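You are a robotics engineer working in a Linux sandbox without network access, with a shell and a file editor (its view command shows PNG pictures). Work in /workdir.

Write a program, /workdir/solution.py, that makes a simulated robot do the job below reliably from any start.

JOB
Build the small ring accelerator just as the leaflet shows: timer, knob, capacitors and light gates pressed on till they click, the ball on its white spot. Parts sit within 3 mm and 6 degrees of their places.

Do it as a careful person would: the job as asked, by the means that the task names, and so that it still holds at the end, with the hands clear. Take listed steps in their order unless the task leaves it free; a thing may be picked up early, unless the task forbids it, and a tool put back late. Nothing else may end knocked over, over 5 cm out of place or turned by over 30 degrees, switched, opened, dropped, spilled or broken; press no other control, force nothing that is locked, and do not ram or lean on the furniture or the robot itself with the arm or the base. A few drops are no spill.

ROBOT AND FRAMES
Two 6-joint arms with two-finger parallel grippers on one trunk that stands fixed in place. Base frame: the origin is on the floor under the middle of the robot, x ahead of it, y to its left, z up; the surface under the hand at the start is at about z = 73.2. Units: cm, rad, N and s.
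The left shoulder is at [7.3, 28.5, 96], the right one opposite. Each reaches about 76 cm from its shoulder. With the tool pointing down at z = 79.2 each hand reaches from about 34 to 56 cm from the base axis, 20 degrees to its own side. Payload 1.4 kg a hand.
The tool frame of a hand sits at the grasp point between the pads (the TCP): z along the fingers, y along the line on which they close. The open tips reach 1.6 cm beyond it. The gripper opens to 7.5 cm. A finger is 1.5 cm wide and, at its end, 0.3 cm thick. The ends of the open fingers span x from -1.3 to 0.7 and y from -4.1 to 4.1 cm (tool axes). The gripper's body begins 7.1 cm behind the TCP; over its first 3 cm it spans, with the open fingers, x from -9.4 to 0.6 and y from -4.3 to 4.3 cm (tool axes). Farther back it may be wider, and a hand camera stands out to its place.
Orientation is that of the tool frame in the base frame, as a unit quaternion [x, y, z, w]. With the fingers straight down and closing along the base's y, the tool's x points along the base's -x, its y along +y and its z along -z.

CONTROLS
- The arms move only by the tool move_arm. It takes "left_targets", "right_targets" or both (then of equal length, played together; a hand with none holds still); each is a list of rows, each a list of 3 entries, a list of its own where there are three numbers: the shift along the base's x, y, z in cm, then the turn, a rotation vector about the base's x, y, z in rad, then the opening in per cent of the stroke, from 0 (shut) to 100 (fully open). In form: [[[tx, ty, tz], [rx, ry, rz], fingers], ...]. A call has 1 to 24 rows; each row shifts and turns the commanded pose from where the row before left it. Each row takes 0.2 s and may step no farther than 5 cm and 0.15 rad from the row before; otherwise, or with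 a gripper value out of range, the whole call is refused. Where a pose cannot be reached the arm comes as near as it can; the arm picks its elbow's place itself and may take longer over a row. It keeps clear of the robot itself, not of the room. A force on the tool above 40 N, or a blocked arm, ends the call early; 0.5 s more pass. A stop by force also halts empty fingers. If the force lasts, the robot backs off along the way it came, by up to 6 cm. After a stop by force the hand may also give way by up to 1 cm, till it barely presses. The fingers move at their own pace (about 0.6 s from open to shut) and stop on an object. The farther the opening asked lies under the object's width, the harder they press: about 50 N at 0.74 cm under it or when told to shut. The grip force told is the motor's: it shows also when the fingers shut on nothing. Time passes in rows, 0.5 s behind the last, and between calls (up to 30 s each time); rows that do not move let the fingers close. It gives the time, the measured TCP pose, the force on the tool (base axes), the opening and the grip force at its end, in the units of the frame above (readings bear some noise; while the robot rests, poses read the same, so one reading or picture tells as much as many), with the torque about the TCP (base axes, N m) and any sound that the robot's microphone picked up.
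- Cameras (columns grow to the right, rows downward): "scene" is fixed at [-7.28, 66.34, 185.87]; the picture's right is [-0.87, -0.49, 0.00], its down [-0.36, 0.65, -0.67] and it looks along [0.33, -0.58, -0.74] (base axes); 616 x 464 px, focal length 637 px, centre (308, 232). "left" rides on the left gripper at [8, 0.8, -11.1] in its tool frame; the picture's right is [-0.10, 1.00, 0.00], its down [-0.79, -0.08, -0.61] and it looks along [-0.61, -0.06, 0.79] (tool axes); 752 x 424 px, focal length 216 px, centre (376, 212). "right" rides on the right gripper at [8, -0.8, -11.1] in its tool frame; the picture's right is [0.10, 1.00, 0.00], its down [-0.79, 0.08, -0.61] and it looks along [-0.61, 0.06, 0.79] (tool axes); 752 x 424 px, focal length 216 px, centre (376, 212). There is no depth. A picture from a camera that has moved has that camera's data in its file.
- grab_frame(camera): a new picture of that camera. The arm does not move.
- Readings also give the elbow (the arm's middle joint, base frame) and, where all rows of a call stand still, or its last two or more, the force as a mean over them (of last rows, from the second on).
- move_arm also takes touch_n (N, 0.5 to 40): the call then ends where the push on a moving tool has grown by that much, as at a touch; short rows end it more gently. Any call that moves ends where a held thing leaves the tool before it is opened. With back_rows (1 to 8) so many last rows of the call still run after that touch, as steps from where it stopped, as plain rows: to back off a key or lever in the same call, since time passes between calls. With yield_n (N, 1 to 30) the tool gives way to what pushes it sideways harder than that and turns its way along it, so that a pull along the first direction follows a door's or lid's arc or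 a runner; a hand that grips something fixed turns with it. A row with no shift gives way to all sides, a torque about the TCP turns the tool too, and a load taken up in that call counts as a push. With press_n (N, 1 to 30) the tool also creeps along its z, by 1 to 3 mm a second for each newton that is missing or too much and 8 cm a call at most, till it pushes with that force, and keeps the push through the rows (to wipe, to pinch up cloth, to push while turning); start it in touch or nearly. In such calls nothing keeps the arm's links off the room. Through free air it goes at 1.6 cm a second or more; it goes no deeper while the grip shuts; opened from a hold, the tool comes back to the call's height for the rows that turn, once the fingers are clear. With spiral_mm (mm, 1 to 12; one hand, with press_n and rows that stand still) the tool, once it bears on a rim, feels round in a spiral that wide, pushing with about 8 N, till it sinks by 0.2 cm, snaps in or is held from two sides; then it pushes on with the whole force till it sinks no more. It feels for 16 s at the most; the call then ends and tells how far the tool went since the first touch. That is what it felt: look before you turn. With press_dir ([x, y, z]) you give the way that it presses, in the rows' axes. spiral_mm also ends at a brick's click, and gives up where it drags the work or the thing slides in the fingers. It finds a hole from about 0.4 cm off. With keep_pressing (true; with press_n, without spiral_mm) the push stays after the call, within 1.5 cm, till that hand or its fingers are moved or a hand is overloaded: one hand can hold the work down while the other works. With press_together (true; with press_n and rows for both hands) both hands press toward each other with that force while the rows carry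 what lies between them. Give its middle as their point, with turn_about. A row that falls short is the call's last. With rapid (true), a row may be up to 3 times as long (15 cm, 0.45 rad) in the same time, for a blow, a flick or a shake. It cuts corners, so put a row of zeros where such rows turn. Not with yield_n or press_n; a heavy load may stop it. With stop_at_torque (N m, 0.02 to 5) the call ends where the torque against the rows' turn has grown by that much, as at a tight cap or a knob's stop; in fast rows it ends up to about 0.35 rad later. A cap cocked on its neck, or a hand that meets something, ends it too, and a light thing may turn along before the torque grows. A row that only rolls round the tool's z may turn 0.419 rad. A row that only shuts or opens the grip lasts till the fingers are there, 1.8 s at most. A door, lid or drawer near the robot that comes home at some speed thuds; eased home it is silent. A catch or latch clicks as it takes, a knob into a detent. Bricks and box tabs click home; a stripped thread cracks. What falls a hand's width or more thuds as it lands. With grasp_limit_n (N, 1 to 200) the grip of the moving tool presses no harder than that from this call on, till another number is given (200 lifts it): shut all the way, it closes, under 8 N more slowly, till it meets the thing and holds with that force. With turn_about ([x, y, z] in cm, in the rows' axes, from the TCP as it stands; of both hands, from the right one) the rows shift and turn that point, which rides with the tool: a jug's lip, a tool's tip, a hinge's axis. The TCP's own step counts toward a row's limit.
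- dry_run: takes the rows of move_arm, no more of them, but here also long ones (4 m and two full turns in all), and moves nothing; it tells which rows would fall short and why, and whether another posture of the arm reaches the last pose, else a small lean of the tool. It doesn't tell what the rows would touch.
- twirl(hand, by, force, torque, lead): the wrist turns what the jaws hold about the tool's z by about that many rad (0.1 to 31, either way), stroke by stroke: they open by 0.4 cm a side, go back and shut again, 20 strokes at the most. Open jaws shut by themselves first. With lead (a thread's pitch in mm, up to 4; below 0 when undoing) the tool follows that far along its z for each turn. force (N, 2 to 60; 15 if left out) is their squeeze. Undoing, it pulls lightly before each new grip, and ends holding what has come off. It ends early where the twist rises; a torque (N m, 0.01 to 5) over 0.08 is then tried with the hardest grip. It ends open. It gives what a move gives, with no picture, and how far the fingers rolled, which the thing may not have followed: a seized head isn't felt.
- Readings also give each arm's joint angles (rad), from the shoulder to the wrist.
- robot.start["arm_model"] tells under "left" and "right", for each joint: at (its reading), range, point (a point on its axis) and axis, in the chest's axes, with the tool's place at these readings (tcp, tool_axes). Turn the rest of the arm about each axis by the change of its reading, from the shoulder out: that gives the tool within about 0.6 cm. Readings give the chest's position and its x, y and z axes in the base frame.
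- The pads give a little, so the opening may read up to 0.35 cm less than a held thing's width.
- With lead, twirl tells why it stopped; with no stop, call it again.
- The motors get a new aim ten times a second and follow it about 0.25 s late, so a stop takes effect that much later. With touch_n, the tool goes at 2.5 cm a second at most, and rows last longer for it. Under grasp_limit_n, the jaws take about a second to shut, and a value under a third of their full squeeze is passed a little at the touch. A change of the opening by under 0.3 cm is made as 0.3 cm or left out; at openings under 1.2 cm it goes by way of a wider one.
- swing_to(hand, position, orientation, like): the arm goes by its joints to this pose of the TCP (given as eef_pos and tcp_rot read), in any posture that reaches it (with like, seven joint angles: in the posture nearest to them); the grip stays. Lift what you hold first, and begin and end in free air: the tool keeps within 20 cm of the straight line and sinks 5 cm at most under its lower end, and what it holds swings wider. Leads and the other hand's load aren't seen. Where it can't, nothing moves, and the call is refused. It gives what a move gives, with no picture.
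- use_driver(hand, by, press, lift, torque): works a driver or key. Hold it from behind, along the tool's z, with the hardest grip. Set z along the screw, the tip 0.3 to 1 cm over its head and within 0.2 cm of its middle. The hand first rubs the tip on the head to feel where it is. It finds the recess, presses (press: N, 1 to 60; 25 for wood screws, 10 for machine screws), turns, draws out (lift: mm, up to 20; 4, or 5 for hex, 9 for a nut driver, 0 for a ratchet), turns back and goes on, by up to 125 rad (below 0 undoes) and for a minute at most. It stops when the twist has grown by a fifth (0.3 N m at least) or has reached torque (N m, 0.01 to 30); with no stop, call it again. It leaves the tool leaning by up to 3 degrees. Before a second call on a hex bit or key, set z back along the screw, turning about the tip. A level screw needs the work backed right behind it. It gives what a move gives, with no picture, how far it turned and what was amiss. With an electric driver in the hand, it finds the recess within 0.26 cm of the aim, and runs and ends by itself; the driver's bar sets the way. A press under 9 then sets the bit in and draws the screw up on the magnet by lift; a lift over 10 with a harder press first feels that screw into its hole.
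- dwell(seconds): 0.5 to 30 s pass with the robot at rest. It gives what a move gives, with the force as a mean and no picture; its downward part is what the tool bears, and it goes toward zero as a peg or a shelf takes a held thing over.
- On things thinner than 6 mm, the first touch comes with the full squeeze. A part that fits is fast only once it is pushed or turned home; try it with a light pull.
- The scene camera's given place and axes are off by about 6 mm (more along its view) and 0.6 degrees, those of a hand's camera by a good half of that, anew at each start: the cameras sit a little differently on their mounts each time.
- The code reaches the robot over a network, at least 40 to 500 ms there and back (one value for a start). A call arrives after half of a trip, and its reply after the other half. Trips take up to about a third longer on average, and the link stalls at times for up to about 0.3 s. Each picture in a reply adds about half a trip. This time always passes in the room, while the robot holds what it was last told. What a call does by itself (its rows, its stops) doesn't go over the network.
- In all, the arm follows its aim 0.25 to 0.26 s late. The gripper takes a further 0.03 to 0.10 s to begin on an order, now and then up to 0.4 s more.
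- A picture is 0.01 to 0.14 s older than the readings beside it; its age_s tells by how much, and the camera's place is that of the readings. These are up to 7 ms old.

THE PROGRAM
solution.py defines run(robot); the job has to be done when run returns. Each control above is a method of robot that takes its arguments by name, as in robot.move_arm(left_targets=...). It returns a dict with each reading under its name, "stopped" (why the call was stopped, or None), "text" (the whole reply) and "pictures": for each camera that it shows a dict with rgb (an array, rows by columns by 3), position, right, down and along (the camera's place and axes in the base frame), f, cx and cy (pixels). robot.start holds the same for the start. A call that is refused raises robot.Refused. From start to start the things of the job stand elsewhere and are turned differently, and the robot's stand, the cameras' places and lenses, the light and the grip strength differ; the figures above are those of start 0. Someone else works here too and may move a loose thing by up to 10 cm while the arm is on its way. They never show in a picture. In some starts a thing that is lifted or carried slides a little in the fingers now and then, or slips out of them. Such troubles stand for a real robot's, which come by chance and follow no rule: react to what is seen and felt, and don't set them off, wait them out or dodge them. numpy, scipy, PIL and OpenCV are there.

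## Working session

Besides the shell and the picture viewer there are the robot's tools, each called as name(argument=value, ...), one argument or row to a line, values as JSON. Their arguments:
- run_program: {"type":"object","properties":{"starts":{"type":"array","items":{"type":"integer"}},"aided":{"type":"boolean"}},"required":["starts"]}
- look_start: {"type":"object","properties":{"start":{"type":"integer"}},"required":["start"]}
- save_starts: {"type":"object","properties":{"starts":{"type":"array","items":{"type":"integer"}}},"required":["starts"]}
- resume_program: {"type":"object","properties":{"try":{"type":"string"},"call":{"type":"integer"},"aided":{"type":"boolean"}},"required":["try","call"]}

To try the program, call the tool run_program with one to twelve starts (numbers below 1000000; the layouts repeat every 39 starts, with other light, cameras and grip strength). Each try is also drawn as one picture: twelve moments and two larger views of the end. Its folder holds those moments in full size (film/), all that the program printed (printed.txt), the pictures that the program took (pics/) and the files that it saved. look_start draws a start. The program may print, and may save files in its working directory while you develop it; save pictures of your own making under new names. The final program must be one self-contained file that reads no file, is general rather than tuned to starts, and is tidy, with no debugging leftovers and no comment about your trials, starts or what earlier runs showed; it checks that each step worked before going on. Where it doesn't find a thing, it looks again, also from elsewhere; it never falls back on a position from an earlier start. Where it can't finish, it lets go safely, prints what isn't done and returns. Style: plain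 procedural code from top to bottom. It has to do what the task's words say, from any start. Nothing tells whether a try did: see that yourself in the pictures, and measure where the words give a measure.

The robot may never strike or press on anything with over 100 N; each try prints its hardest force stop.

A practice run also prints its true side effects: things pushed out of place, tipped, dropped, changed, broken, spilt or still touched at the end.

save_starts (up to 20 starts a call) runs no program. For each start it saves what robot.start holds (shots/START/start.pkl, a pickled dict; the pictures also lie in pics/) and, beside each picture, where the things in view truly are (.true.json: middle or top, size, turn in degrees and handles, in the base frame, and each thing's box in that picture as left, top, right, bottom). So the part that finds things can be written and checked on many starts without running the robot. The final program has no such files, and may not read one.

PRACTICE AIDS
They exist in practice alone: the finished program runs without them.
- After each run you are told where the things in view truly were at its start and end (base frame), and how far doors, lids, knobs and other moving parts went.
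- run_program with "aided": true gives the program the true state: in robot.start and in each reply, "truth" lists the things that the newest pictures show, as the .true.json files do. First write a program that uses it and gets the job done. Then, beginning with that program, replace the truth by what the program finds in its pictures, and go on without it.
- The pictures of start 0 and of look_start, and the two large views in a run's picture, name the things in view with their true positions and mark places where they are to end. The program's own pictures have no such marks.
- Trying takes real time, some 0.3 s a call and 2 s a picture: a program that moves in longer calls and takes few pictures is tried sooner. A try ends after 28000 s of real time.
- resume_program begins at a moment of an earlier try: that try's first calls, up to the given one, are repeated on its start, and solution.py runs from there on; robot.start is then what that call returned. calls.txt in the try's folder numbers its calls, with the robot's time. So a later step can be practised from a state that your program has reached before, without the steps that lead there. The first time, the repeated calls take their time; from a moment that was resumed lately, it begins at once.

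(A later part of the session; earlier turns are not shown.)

```bash
cd /workdir; cat src/3_fit.py src/4_find.py
```

```text
# ---------------------------------------------------------------- fitting shapes to pictures
# A search is a list of (reach, tolerance) in pixels, from coarse to fine.

NARROW = ((4, 1.5), (3, 1), (3, 0.7))
MEDIUM = ((8, 4), (5, 2)) + NARROW[1:]
WIDE = ((20, 8), (12, 5)) + MEDIUM


def project(view, points):
    """The pixels of points in the camera's frame."""
    return points[..., :2] / np.maximum(points[..., 2:], 1e-3) * view.focal + view.centre


def inside(view, pixels, border=0):
    return ((pixels >= border) & (pixels <= view.size - 1 - border)).all(-1)


def hidden(shape, eye, points, margin):
    """Which of the points the shape, grown by the margin, hides from the eye."""
    rays = points - eye
    lengths, directions = norm(rays), unit(rays)
    result = np.zeros(len(points), bool)
    for solid, planes in zip(shape.solids, shape.planes):
        middle = solid.mean(0) - eye
        radius = norm(solid - eye - middle).max() + 2 * max(margin, 0)
        along = directions @ middle
        k = np.flatnonzero((middle @ middle - along ** 2 < radius ** 2) & (along - radius < lengths) & ~result)
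        if len(k):
            rate = rays[k] @ planes[:, :3].T
            cut = (margin - planes[:, 3] - planes[:, :3] @ eye) / np.where(abs(rate) < 1e-9, 1e-9, rate)
            entering = rate <= -1e-9
            result[k] = np.where(entering, cut, 0).max(1).clip(0) < np.where(entering, 1, cut).min(1).clip(None, 1)
    return result


def outline(shape, eye):
    """The samples and their tangents, with those of round faces moved to the outline."""
    sight = eye - shape.points
    tangents = shape.tangents.copy()
    ball = shape.traits[:, 1] == 2
    tangents[ball] = unit(np.cross(tangents[ball], sight[ball]))
    sight -= tangents * (sight * tangents).sum(1, keepdims=True)
    radius = shape.traits[:, :1]
    sine = (abs(radius) / np.maximum(norm(sight), 1e-6)[:, None]).clip(0, 1)
    sight = unit(sight)
    return shape.points + abs(radius) * sine * sight + radius * np.sqrt(1 - sine ** 2) * np.cross(tangents, sight), tangents


def visible_edges(view, shape, T, screens=()):
    """The samples in sight when the shape has pose T in the camera's frame; screens may hide them."""
    eye = inverse(T)[:3, 3]
    points, tangents = outline(shape, eye)
    seen = carry(T, points)
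    k = np.flatnonzero((seen[:, 2] > 2) & inside(view, project(view, seen), 5))
    for screen, at in screens:
        back = inverse(at)
        k = k[~hidden(screen, back[:3, 3], carry(back, seen[k]), 0.12)]
    k = k[~hidden(shape, eye, points[k], -0.025)]
    pixels = project(view, seen[k])
    along = 100 * (project(view, seen[k] + 0.01 * tangents[k] @ T[:3, :3].T) - pixels)
    weights = np.minimum(norm(along) * shape.traits[k, 2] / 3, 1)
    return Record(pose=T, points=points[k], pixels=pixels, normals=unit(along[:, ::-1] * [-1, 1]),
                  weights=weights, drawn=shape.traits[k, 1] == 1)


def pixels_at(image, at):
    return cv2.remap(image, at.astype(np.float32), None, cv2.INTER_LINEAR, borderMode=cv2.BORDER_REPLICATE)


def peaks(response, steps, scale):
    """The offsets and the strengths of the four highest peaks in each row."""
    a, b, c = response[:, :-2], response[:, 1:-1], response[:, 2:]
    offsets = steps[1:-1] + 0.5 * (steps[1] - steps[0]) * (a - c) / np.minimum(a - 2 * b + c, -1e-6)
    strengths = np.where((b > a) & (b >= c), b, 0) / scale
    best = np.argsort(-strengths, axis=1)[:, :4]
    return np.take_along_axis(offsets, best, 1), np.take_along_axis(strengths, best, 1)


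def edge_candidates(image, edges, reach):
    """The edges of an image that lie across each sample."""
    steps = np.arange(-reach - 2, reach + 2.01, 0.5)
    profile = 0
    for aside in (-1, 0, 1):
        centres = edges.pixels + aside * edges.normals[:, ::-1] * [1, -1]
        at = (centres[:, None] + steps[:, None] * edges.normals[:, None]).astype(np.float32)
        profile = profile + cv2.remap(image, at, None, cv2.INTER_CUBIC, borderMode=cv2.BORDER_REPLICATE) / 3
    slope = norm(profile[:, 5:-3] + profile[:, 6:-2] - profile[:, 3:-5] - profile[:, 2:-6]) / 3
    light = profile.sum(2)
    before, here, after = light[:, :-8], light[:, 4:-4], light[:, 8:]
    dip = 0.3 * ((np.minimum(before, after) - here).clip(0) + (before + after - 2 * here).clip(0))
    level = (light[:, 3:-7] + light[:, 7:-3]) / 6
    return peaks(np.where(edges.drawn[:, None], dip, slope), steps[4:-4], 2.2 * level + 0.03)


def fit_edges(view, shape, T, doubt, screens=(), search=MEDIUM, start=None, finder=None, blur=0.0):
    """Fits a shape whose pose in the camera's frame is T with covariance doubt.

    Blur may swell or shrink it by so many pixels, which must not be taken for a change of distance.
    Gives the fitted pose, the share of the edges that were found, and what they tell of the pose.
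    """
    prior, swell = np.linalg.inv(doubt), 0.0
    fit = Record(pose=T if start is None else start, score=0.0, information=np.zeros((6, 6)), support=0.0)
    for reach, tolerance in search:
        edges = visible_edges(view, shape, fit.pose, screens)
        if len(edges.points) < 8:
            return Record(pose=T, score=0.0, information=np.zeros((6, 6)), support=0.0)
        offsets, strengths = (finder or partial(edge_candidates, view.light))(edges, reach)
        merit = np.sqrt(np.minimum(strengths / 0.15, 1).clip(0)) * (strengths > 0.012)
        rows = np.arange(len(offsets))
        outward = ((edges.pixels - edges.pixels.mean(0)) * edges.normals).sum(1) / norm(edges.pixels.std(0))
        for _ in range(5):
            seen = carry(fit.pose, edges.points)
            misses = offsets - ((project(view, seen) - edges.pixels) * edges.normals).sum(1)[:, None]
            match = merit * np.exp(-0.5 * np.minimum(((misses - swell * outward[:, None]) / tolerance) ** 2, 50))
            best = match.argmax(1)
            weights = edges.weights * match[rows, best]
            depth = seen[:, 2:]
            pull = np.c_[edges.normals, -(edges.normals * seen[:, :2]).sum(1, keepdims=True) / depth]
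            pull = (pull * view.focal / depth) @ fit.pose[:3, :3]
            jacobian = np.c_[pull, np.cross(edges.points, pull)]
            trust = weights / max(tolerance, 1) ** 2
            swelling = blur ** 2 * trust * outward / (blur ** 2 * trust @ outward ** 2 + 1)
            weighted = (jacobian.T - np.outer(jacobian.T @ swelling, outward)) * trust
            fit.information = weighted @ jacobian
            step = np.linalg.solve(fit.information + prior, weighted @ misses[rows, best] - prior @ gap(T, fit.pose))
            swell = swelling @ (misses[rows, best] - jacobian @ step)
            fit.pose = fit.pose @ nudge(step)
        fit.support = weights.sum()
        fit.score = fit.support / edges.weights.sum()
    return fit


def convex_mask(view, solids, T, mask, value=1, corner=(0, 0)):
    """Paints solids, with pose T in the camera's frame, into a mask that begins at a corner of the picture."""
    for solid in solids:
        seen = carry(T, solid)
        if seen[:, 2].max() > 1:
            seen[:, 2] = seen[:, 2].clip(1)
            hull = cv2.convexHull(np.round((project(view, seen) - corner) * 16).astype(np.int32))
            cv2.fillConvexPoly(mask, hull, value, cv2.LINE_8, 4)
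    return mask


def grown(mask, radius):
    return cv2.dilate(mask, cv2.getStructuringElement(cv2.MORPH_ELLIPSE, (2 * radius + 1,) * 2))


def camera_of(picture):
    return pose(picture["position"], np.transpose([picture["right"], picture["down"], picture["along"]]))


def make_view(arm, picture):
    """A hand camera's picture in linear light, with its calibrated pose."""
    rgb = np.asarray(picture["rgb"])[:, :, :3]
    return Record(arm=arm, q=arm.q, pose=camera_at(arm, arm.q), opening=arm.opening, shades=None, gripper=None,
                  light=cv2.GaussianBlur((rgb.astype(np.float32) / 255) ** 2.2, (0, 0), 0.5),
                  focal=picture["f"], centre=np.array([picture["cx"], picture["cy"]]) - 0.5,
                  size=np.array(rgb.shape[1::-1]))


def gripper_screen(view):
    return gripper_shape(view.opening), inverse(calibration(view.arm)[1])


def gripper_mask(view):
    if view.gripper is None:
        shape, T = gripper_screen(view)
        view.gripper = grown(convex_mask(view, shape.solids, T, np.zeros(view.size[::-1], np.uint8)), 3) > 0
    return view.gripper


CELL = 0.5
GROUND_X, GROUND_Y = np.meshgrid(np.arange(5, 90, CELL), np.arange(-105, 80, CELL))


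def ground_map(view, image, z):
    """The image as it lies on the level plane at z, and where that plane is in good sight."""
    seen = carry(inverse(view.pose), np.dstack([GROUND_X, GROUND_Y, np.full(GROUND_X.shape, z)]))
    at = project(view, seen).clip(-9, 9999).astype(np.float32)
    shown = cv2.remap((~gripper_mask(view)).astype(np.uint8), at, None, cv2.INTER_NEAREST) > 0
    steep = norm(seen) < 2.8 * (view.pose[2, 3] - z)
    return cv2.remap(image, at, None, cv2.INTER_NEAREST), shown & steep & (seen[..., 2] > 1)


def balanced(inner, outer):
    return inner / inner.sum() - outer / outer.sum()


def best_place(ground, pattern, yaws, allowed):
    """The score and the pose at which a pattern, a function of x and y, best matches a ground map."""
    x, y = np.meshgrid(*[np.arange(-52, 53) * CELL] * 2)
    best = (-np.inf, None)
    for yaw in yaws:
        template = pattern(x * np.cos(yaw) + y * np.sin(yaw), y * np.cos(yaw) - x * np.sin(yaw))
        scores = np.where(allowed, cv2.filter2D(ground, -1, template, borderType=cv2.BORDER_CONSTANT), -1)
        at = np.unravel_index(scores.argmax(), scores.shape)
        if scores[at] > best[0]:
            best = scores[at], shift(GROUND_X[at], GROUND_Y[at]) @ turn("z", yaw)
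    return best


# ---------------------------------------------------------------- calibration
# One Kalman filter holds both arms' errors and the places of the board and the mat.

def find_camera_mount(arm, view):
    """Places the camera relative to the fingers that it shows."""
    shape, T = gripper_screen(view)
    doubt = spread(0.5, 0.45 * DEG)
    fit = fit_edges(view, shape, T, restated(doubt, inverse(T)), search=WIDE)
    if fit.score > 0.5:
        arm.mount = inverse(fit.pose)
        information = adjoint(arm.mount).T @ fit.information @ adjoint(arm.mount) / 4
        mount = arm.slot[12:18]
        world.doubt[np.ix_(mount, mount)] = np.linalg.inv(np.linalg.inv(doubt) + information) + spread(0.02, 0.05 * DEG)


def forecast(view, landmark, state):
    """A landmark's pose in the camera's frame, and how it depends on the filter's state."""
    def seen(x):
        return inverse(camera_at(view.arm, view.q, x)) @ landmark_pose(landmark, x)

    T = seen(state)
    jacobian = np.zeros((6, len(state)))
    for k in np.r_[view.arm.slot, landmark.slot]:
        other = state.copy()
        other[k] += 1e-4
        jacobian[:, k] = gap(T, seen(other)) / 1e-4
    return T, jacobian


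def arm_noise(T):
    """What the calibration cannot explain, for a thing with pose T in the camera's frame."""
    return restated(spread(0.06, 0.13 * DEG), inverse(T))


def learn(view, landmark, fit):
    """Updates the filter with a fit of a landmark, unless the two disagree."""
    noise = np.linalg.inv(fit.information + np.eye(6) * 1e-3) + arm_noise(fit.pose)
    state = world.state
    for _ in range(3):
        T, jacobian = forecast(view, landmark, state)
        surprise = gap(T, fit.pose) + jacobian @ (state - world.state)
        weight = np.linalg.inv(jacobian @ world.doubt @ jacobian.T + noise)
        gain = world.doubt @ jacobian.T @ weight
        state = world.state + gain @ surprise
    note("learn", view.arm.name, "mat" if landmark is MAT else "board", round(fit.score, 2), round(fit.support), "chi", round(surprise @ weight @ surprise, 1), state[landmark.slot])
    if surprise @ weight @ surprise > 60:
        return False
    world.state = state
    world.doubt = world.doubt - gain @ jacobian @ world.doubt
    world.doubt = (world.doubt + world.doubt.T) / 2 + np.diag(np.r_[ERROR_SPREAD, ERROR_SPREAD, np.zeros(6)] * 0.004) ** 2
    view.pose = camera_at(view.arm, view.q)
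    return True


def unsettle(landmark, length, angle):
    """Allows for a landmark lying elsewhere than the filter has it."""
    world.doubt[landmark.slot, landmark.slot] += np.square([length, length, angle])


def expected(view, landmark):
    T, jacobian = forecast(view, landmark, world.state)
    return T, jacobian @ world.doubt @ jacobian.T + arm_noise(T)


def warmth_of(view):
    """Redness against greenness, which tells wood from mat whatever the shadows."""
    red, green, _ = np.moveaxis(cv2.GaussianBlur(view.light, (0, 0), 1) + 0.004, 2, 0)
    return np.log(red / green).clip(-0.5, 0.5)


def warm_edges(view):
    return partial(edge_candidates, np.dstack([warmth_of(view) + 1] * 3))


def track_mat(view, screens):
    """Calibrates on the edges of the mat, as far as they are in sight."""
    T, doubt = expected(view, MAT)
    rough = fit_edges(view, MAT_EDGE, T, 6 * doubt, screens, WIDE[1:3], finder=warm_edges(view))
    fit = fit_edges(view, MAT_EDGE, rough.pose, restated(spread(0.5, 2 * DEG), inverse(T)), screens, NARROW[1:])
    return fit.score > 0.75 and fit.support > 25 and learn(view, MAT, fit)


def track_board(view, screens=()):
    """Fits the board, with what is built on it, near its known place; None if it is not there."""
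    T, doubt = expected(view, BOARD)
    screens = [gripper_screen(view), *screens]
    fits = []
    for widen, search in ((2, MEDIUM), (30, WIDE)):
        if all(fit.score < 0.62 for fit in fits):
            rough = fit_edges(view, world.built, T, widen * doubt, screens, search)
            fits.append(fit_edges(view, world.built, rough.pose, spread(0.5, 2 * DEG), screens, NARROW[1:]))
    fit = max(fits, key=lambda f: f.score)
    show("board", view, world.built, fit, screens)
    return fit if fit.score > 0.54 and fit.support > 40 and learn(view, BOARD, fit) else None


def search_board(view):
    """Looks for the board anywhere in the view: a wooden rectangle with mat around it."""
    ground, shown = ground_map(view, warmth_of(view), BOARD_TOP)

    def plank(x, y):
        beyond = np.maximum(abs(x) - BOARD_HALF[0], abs(y) - BOARD_HALF[1])
        return balanced(beyond < 0, (beyond > 0) & (beyond < 3))

    score, place = best_place(ground * shown, plank, np.arange(0, PI, 3 * DEG), shown)
    note("board search", score)
    if score < 0.25:
        return None
    T, screens = inverse(view.pose) @ shift(z=BOARD_TOP) @ place, [gripper_screen(view)]
    doubt = spread(2.0, 4 * DEG)
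    rough = fit_edges(view, board_shape(True), T, doubt, screens, WIDE[:3], finder=warm_edges(view))
    if world.board_known and (inverse(view.pose @ rough.pose) @ board_pose())[0, 0] < 0:
        rough.pose = rough.pose @ turn("z", PI)
    fit = max((fit_edges(view, world.built, rough.pose, doubt, screens, search) for search in (WIDE[1:], MEDIUM)),
< truncated lines 318-419 >
...clip(BOARD_TOP))
    return MAT_TOP if on_mat(x, y, -0.5) else MAT_TOP - MAT_THICKNESS


def middle_of(kind, T):
    return carry(T, [kind.middle])[..., 0, :]


def resting_doubt(kind, T, length):
    """What is known of a part that lies about near this pose, as a covariance in its own frame."""
    x, y, z = middle_of(kind, T)
    if on_board(x, y, -0.8 * kind.radius):
        height, tilt = 0.7, 12 * DEG
    elif on_mat(x, y, -kind.radius) and not on_mat(x, y, kind.radius):
        height, tilt = 0.2, 4 * DEG
    else:
        height, tilt = 0.15, 0.8 * DEG
    return restated(spread((length, length, height), (tilt, tilt, 15 * DEG)), inverse(T) @ shift(x, y, z))


def silhouette(view, kind, T):
    """Where a part with pose T in the camera's frame shows its colour and where it does not, and their corner."""
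    pixels = project(view, carry(T, np.concatenate(kind.shape.solids))).clip(-200, view.size + 200)
    rim = int(np.clip(0.45 * view.focal / middle_of(kind, T)[2], 3, 7))
    corner = np.floor(pixels.min(0)).astype(int) - rim - 1
    size = np.ceil(pixels.max(0)).astype(int) + rim + 2 - corner
    mask = convex_mask(view, kind.shape.solids, T, np.zeros(size[::-1], np.uint8), 1, corner)
    mask[(grown(mask, rim) > 0) & (mask == 0)] = 2
    for patch, normal in kind.shape.patches:
        if normal is None or (T[:3, :3] @ normal) @ carry(T, patch)[0] < 0:
            convex_mask(view, [patch], T, mask, 0 if normal is None else 2, corner)
    return (mask == 1).astype(np.float32), (mask == 2).astype(np.float32), corner


def evidence_of(view, colour, unknown, shadow=0.0):
    """1 where the picture shows the colour, 0 where it does not, and in between where it cannot tell."""
    return np.where(unknown, 0.45, colour_mask(view, colour, shadow)).astype(np.float32)


def likeness(view, kind, T, evidence, reach):
    """How well a part's silhouette fits the colour when it may slide by some pixels, and by which it slides."""
    if middle_of(kind, T)[2] < 4:
        return 0.0, np.zeros(2)
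    body, rim, corner = silhouette(view, kind, T)
    window = cv2.warpAffine(evidence, np.c_[np.eye(2), reach - corner].astype(float), np.add(body.shape[::-1], 2 * reach).tolist(),
                            flags=cv2.INTER_NEAREST, borderValue=0.45)
    extra = cv2.matchTemplate((window == 1).astype(np.float32), rim, cv2.TM_CCORR)
    scores = cv2.matchTemplate(window, body, cv2.TM_CCORR) / (body.sum() + extra + 1)
    return float(scores.max()), np.array(np.unravel_index(scores.argmax(), scores.shape))[::-1] - reach


def point_under(view, pixel, z):
    ray = view.pose[:3, :3] @ np.r_[(pixel - view.centre) / view.focal, 1]
    return view.pose[:3, 3] + ray * (z - view.pose[2, 3]) / min(ray[2], -1e-3)


def slid(view, kind, T, pixels):
    """The pose, moved along the table so that it shows so many pixels away."""
    middle = middle_of(kind, T)
    there = point_under(view, project(view, carry(inverse(view.pose), [middle]))[0] + pixels, middle[2])
    return shift(*(there - middle)) @ T


def colour_candidates(view, kind, evidence, edges, reach):
    """Where the part's colour ends, across each sample of its silhouette."""
    body, rim, corner = silhouette(view, kind, edges.pose)
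    near = edges.pixels[:, None] - corner + np.array([[-2], [2]]) * edges.normals[:, None]
    inward = pixels_at(body, near) * pixels_at(rim, near)[:, ::-1]
    steps = np.arange(-reach - 3, reach + 3.01)
    profile = pixels_at(evidence, edges.pixels[:, None] + steps[:, None] * edges.normals[:, None])
    fall = (profile[:, :-4] + profile[:, 1:-3] - profile[:, 3:-1] - profile[:, 4:]) / 2
    return peaks((inward[:, :1] - inward[:, 1:]) * fall - 0.6, steps[2:-2], 2.0)


def lamp_vote(view, kind, T):
    """1 if the red lamp of a light gate shows where this pose has it, -1 if it ought to but does not."""
    lamp = carry(T, [(0, 0, 2.85)])[0]
    pixel = project(view, lamp)
    if kind is not GATE or unit(lamp) @ T[:3, 2] > -0.15 or not inside(view, pixel, 4):
        return 0
    u, v = pixel.round().astype(int)
    red, blue, _ = np.moveaxis(view.shades[v - 2:v + 3, u - 2:u + 3], 2, 0)
    return 0 if gripper_mask(view)[v, u] else 1 if (red + blue.clip(None, 0)).max() > 0.25 else -1


def fit_finely(view, kind, T, doubt, evidence, screens, search, start=None):
    """Fits a part's edges, and adds the covariance, how well the colour matches, and the merit on the whole."""
    fit = fit_edges(view, kind.shape, T, doubt, screens, search, start, blur=0.4)
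    fit.doubt = np.linalg.inv(np.linalg.inv(doubt) + fit.information)
    fit.match = likeness(view, kind, fit.pose, evidence, 1)[0]
    fit.merit = fit.match + 0.4 * fit.score + 0.06 * lamp_vote(view, kind, fit.pose)
    return fit


def fit_part(view, kind, T, doubt, evidence, screens, start=None):
    """Fits a part near pose T in the camera's frame: roughly by its colour, then finely by its edges."""
    scale = view.focal / max(middle_of(kind, T)[2], 5)
    search = [(int(reach * scale) + 3, reach * scale / 2 + 1) for reach in (0.9, 0.4)]
    rough = fit_edges(view, kind.shape, T, doubt, (), search, start, partial(colour_candidates, view, kind, evidence), 0.5)
    return fit_finely(view, kind, T, doubt, evidence, screens, NARROW, rough.pose)


def fit_resting(view, kind, T, evidence, screens):
    """Fits a part that lies about near pose T."""
    fit = fit_part(view, kind, inverse(view.pose) @ T, resting_doubt(kind, T, 1.0), evidence, screens)
    fit.pose = view.pose @ fit.pose
    return fit


def search_part(view, kind, evidence, pixel, reach, screens, any_rest):
    """The best of all ways in which a part may lie near a pixel."""
    back, found = inverse(view.pose), []
    for rests in (kind.rests[:kind.usual_rests], kind.rests[kind.usual_rests:] if any_rest else []):
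        tries = []
        for rest in rests:
            x, y, _ = point_under(view, pixel, MAT_TOP + middle_of(kind, rest)[2])
            yaws = np.arange(0, 360 / (len(kind.twins) if abs(rest[2, 2]) > 0.9 else 1), 15) * DEG
            poses = shift(x, y, ground_height(x, y)) @ turn("z", yaws) @ rest
            matches, slides = zip(*(likeness(view, kind, back @ T, evidence, reach) for T in poses))
            best = matches >= np.maximum(np.roll(matches, 1), np.roll(matches, -1)).clip(0.35)
            tries += [(matches[k], slid(view, kind, poses[k], slides[k])) for k in np.flatnonzero(best)]
        fits = [fit_resting(view, kind, T, evidence, screens) for _, T in sorted(tries, key=lambda t: -t[0])[:5]]
        for fit in fits:
            fit.merit -= 0.05 * bool(found)
        found += fits
        if found and max(fit.match for fit in found) > 0.8:
            break
    return max(found, key=lambda fit: fit.merit, default=None)


def surroundings(view, part=None, built=True):
    """The kinds of the parts other than this one, each with its pose in the camera's frame."""
    poses = [board_pose() @ other.place if built and other.place is not None else
             tool_at(view.arm, view.q) @ view.arm.in_hand if other is view.arm.load else other.pose for other in world.parts]
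    return [(other.kind, inverse(view.pose) @ T) for other, T in zip(world.parts, poses) if other is not part and T is not None]


def screens_of(view, parts):
    """The gripper, the board and these parts, as shapes with poses in the camera's frame."""
    return [gripper_screen(view), (BARE_BOARD, inverse(view.pose) @ board_pose())] + [(kind.shape, T) for kind, T in parts]


def covered(view, parts, colour=None, before=np.inf):
    """The pixels hidden by the gripper, and by fittings and parts that may have this colour or lie nearer than a distance."""
    mask = np.zeros(view.size[::-1], np.uint8)
    things = [(BARE_BOARD.solids[1:], colour in DULL, inverse(view.pose) @ board_pose())]
    for solids, alike, T in things + [(kind.shape.solids, kind.colour == colour, T) for kind, T in parts]:
        convex_mask(view, [solid for solid in solids if alike or norm(carry(T, solid).mean(0)) < before], T, mask)
    return (grown(mask, 2) > 0) | gripper_mask(view)


def setting(view, part, T, shadow=0.0):
    """For a part near pose T in the camera's frame: the evidence of its colour, and the screens that may hide it."""
    kind, middle = part.kind, middle_of(part.kind, T)
    near = [(other, at) for other, at in surroundings(view, part)
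            if norm(np.cross(middle_of(other, at), unit(middle))) < other.radius + 2 * kind.radius + 1]
    return evidence_of(view, kind.colour, covered(view, near, kind.colour, norm(middle)), shadow), screens_of(view, near)


def refit(view, part, T, tight, wide, starts):
    """Fits a part within a tight covariance of pose T in the camera's frame, unless it has clearly shifted."""
    kind, (evidence, screens) = part.kind, setting(view, part, T, 0.5)
    kept = fit_finely(view, kind, T, tight, evidence, screens, MEDIUM[1:])
    fits = [fit_finely(view, kind, T, wide, evidence, screens, MEDIUM[1:], start) for start in starts]
    fits += [fit_part(view, kind, T, wide, evidence, screens, start) for start in starts[::3]]
    in_view = max(kept.support, 1e-3) / max(kept.score, 1e-3)

    def merit(fit):
        step = gap(T, fit.pose)
        return 0.7 * fit.match + min(fit.support / in_view, 1) + (0.15 if fit is kept else -0.02 * step @ np.linalg.solve(wide, step))

    best = max([kept, *fits], key=merit)
    best.shifted = best is not kept
    note("   refit", kept.match, kept.score, gap(T, kept.pose) * [10, 10, 10, 57, 57, 57], "free", max(map(merit, fits)) - merit(kept), gap(T, max(fits, key=merit).pose) * [10, 10, 10, 57, 57, 57])
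    return best


def may_lie_at(x, y):
    """Whether a part can lie there, on the table before or between the fixtures."""
    front, back, right, left = world.mat
    cell = ((np.array([x, y]) - RELIEF_CORNER) / GRAIN).astype(int).clip(0, np.subtract(RELIEF_SIZE, 1))
    return front - 3 < x < back + 20 and right - 3.5 < y < left + 6 + 0.4 * (x - front) and (world.fixed[tuple(cell)] < 77 or x < back)


def in_sight(eye, spot):
    """Whether the fixtures leave the view from the eye to a spot free."""
    return headroom(world.fixed, np.linspace(eye, spot + 3 * unit(eye - spot), 30, axis=-2)) > 0


def sightings(view, kind, steepness):
    """Parts of a kind that the view shows apart from the known ones, at no flatter an angle than this."""
    # A part that has been dropped may lie on others, and is looked for where its colour stands out from theirs.
    plain = [BLUE_COIL, ORANGE_COIL] + [CURVE, TIMER, CAPACITOR] * (kind is CLIP) if kind.name in world.upset and kind in (CLIP, GATE, BALL) else []
    evidence = evidence_of(view, kind.colour, covered(view, [known for known in surroundings(view) if known[0] not in plain]))
    _, _, boxes, centres = cv2.connectedComponentsWithStats(
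        cv2.morphologyEx((evidence == 1).astype(np.uint8), cv2.MORPH_CLOSE, np.ones((3, 3))))
    found = []
    for (_, _, width, height, area), centre in zip(boxes[1:], centres[1:]):
        spot = point_under(view, centre, MAT_TOP + 1)
        sight = spot - view.pose[:3, 3]
        scale = view.focal / (sight @ view.pose[:3, 2])
        if -unit(sight)[2] < steepness or scale < 9 * steepness - 1.5 or not may_lie_at(*spot[:2]):
            continue
        size = kind.radius * scale
        if 0.25 < area / size ** 2 < 12 and in_sight(view.pose[:3, 3], spot):
            reach = int(0.3 * size + abs(max(width, height) / 2 - 0.8 * size)) + 2
            fit = search_part(view, kind, evidence, centre, reach, [gripper_screen(view)], kind.name in world.upset)
            if fit and fit.match > 0.5 and fit.score > 0.3:
                show("seen_" + kind.colour, view, kind.shape, Record(pose=inverse(view.pose) @ fit.pose, score=fit.match))
                found.append(fit)
    return found


def shows(view, spot):
    seen = carry(inverse(view.pose), [spot])[0]
    pixel = project(view, seen)
    return (seen[2] > 4 and inside(view, pixel, 15) and not gripper_mask(view)[tuple(pixel[::-1].astype(int))]
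            and in_sight(view.pose[:3, 3], spot))


def agreement(views, kind, T):
    """How well the three best views bear out that a part lies there."""
    ranked = []
    for view in views:
        if shows(view, middle_of(kind, T)):
            ranked.append((norm(middle_of(kind, T) - view.pose[:3, 3]) ** 2 / (view.pose[2, 3] - MAT_TOP), view))
    matches = [likeness(view, kind, inverse(view.pose) @ T, evidence_of(view, kind.colour, gripper_mask(view)), 3)[0]
               for _, view in sorted(ranked, key=lambda pair: pair[0])[:3]]
    return np.mean(matches + matches[:1]) if matches else 0.0


def swap_ends(capacitor):
    flip = shift(z=3.4) @ turn("x", PI)
    capacitor.pose, capacitor.doubt = capacitor.pose @ flip, restated(capacitor.doubt, flip)


def note_print(view, part):
    """Weighs which end of a capacitor bears the print, which is its top, and turns its pose to suit."""
    T, red = inverse(view.pose) @ part.pose, colour_mask(view, "red")
    x, y = (grid.ravel() for grid in np.meshgrid(np.linspace(-0.55, 0.55, 9), np.linspace(-1.3, 1.3, 19)))
    for z, side in ((3.4, 1), (0, -1)):
        points = carry(T, np.c_[x, y, np.full(len(x), z)])
        pixels = project(view, points)
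        facing = -side * unit(points.mean(0)) @ T[:3, 2]
        if facing > 0.3 and points[:, 2].min() > 3 and inside(view, pixels).all():
            u, v = pixels.round().astype(int).T
            if not covered(view, surroundings(view, part), "red", norm(points.mean(0)))[v, u].any():
                part.top_known += side * np.clip((0.85 - red[v, u].mean()) / 0.15, -1, 1) * (facing * view.focal / points[0, 2] / 10) ** 2
    if part.top_known < 0:
        part.top_known *= -1
        swap_ends(part)


def lost_parts():
    return [part for part in world.parts if part.pose is None and part.place is None and all(arm.load is not part for arm in world.arms)]


def collect(views, kind):
    """Gives poses to those parts of a kind that have none, as far as the views show them."""
    for steepness, least in ((0.8, 0.72), (0.62, 0.68), (0.62, 0.55), (0.4, 0.55)):
        for view in views:
            missing = [part for part in lost_parts() if part.kind is kind]
            if not missing:
                return
            fits = sightings(view, kind, steepness)
            for fit in fits:
                fit.match = agreement(views, kind, fit.pose)
                note("seen", kind.name, middle_of(kind, fit.pose), round(fit.merit, 2), round(fit.match, 2))
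            for part, fit in zip(missing, sorted((fit for fit in fits if fit.match > least), key=lambda fit: -fit.match)):
                if all(other.pose is None or norm(middle_of(other.kind, other.pose) - middle_of(kind, fit.pose)) > 1.5 for other in world.parts):
                    part.pose, part.doubt, part.top_known, part.blame = fit.pose, fit.doubt, 0.0, 0
                    note("found", kind.name, middle_of(kind, fit.pose), fit.match)
```

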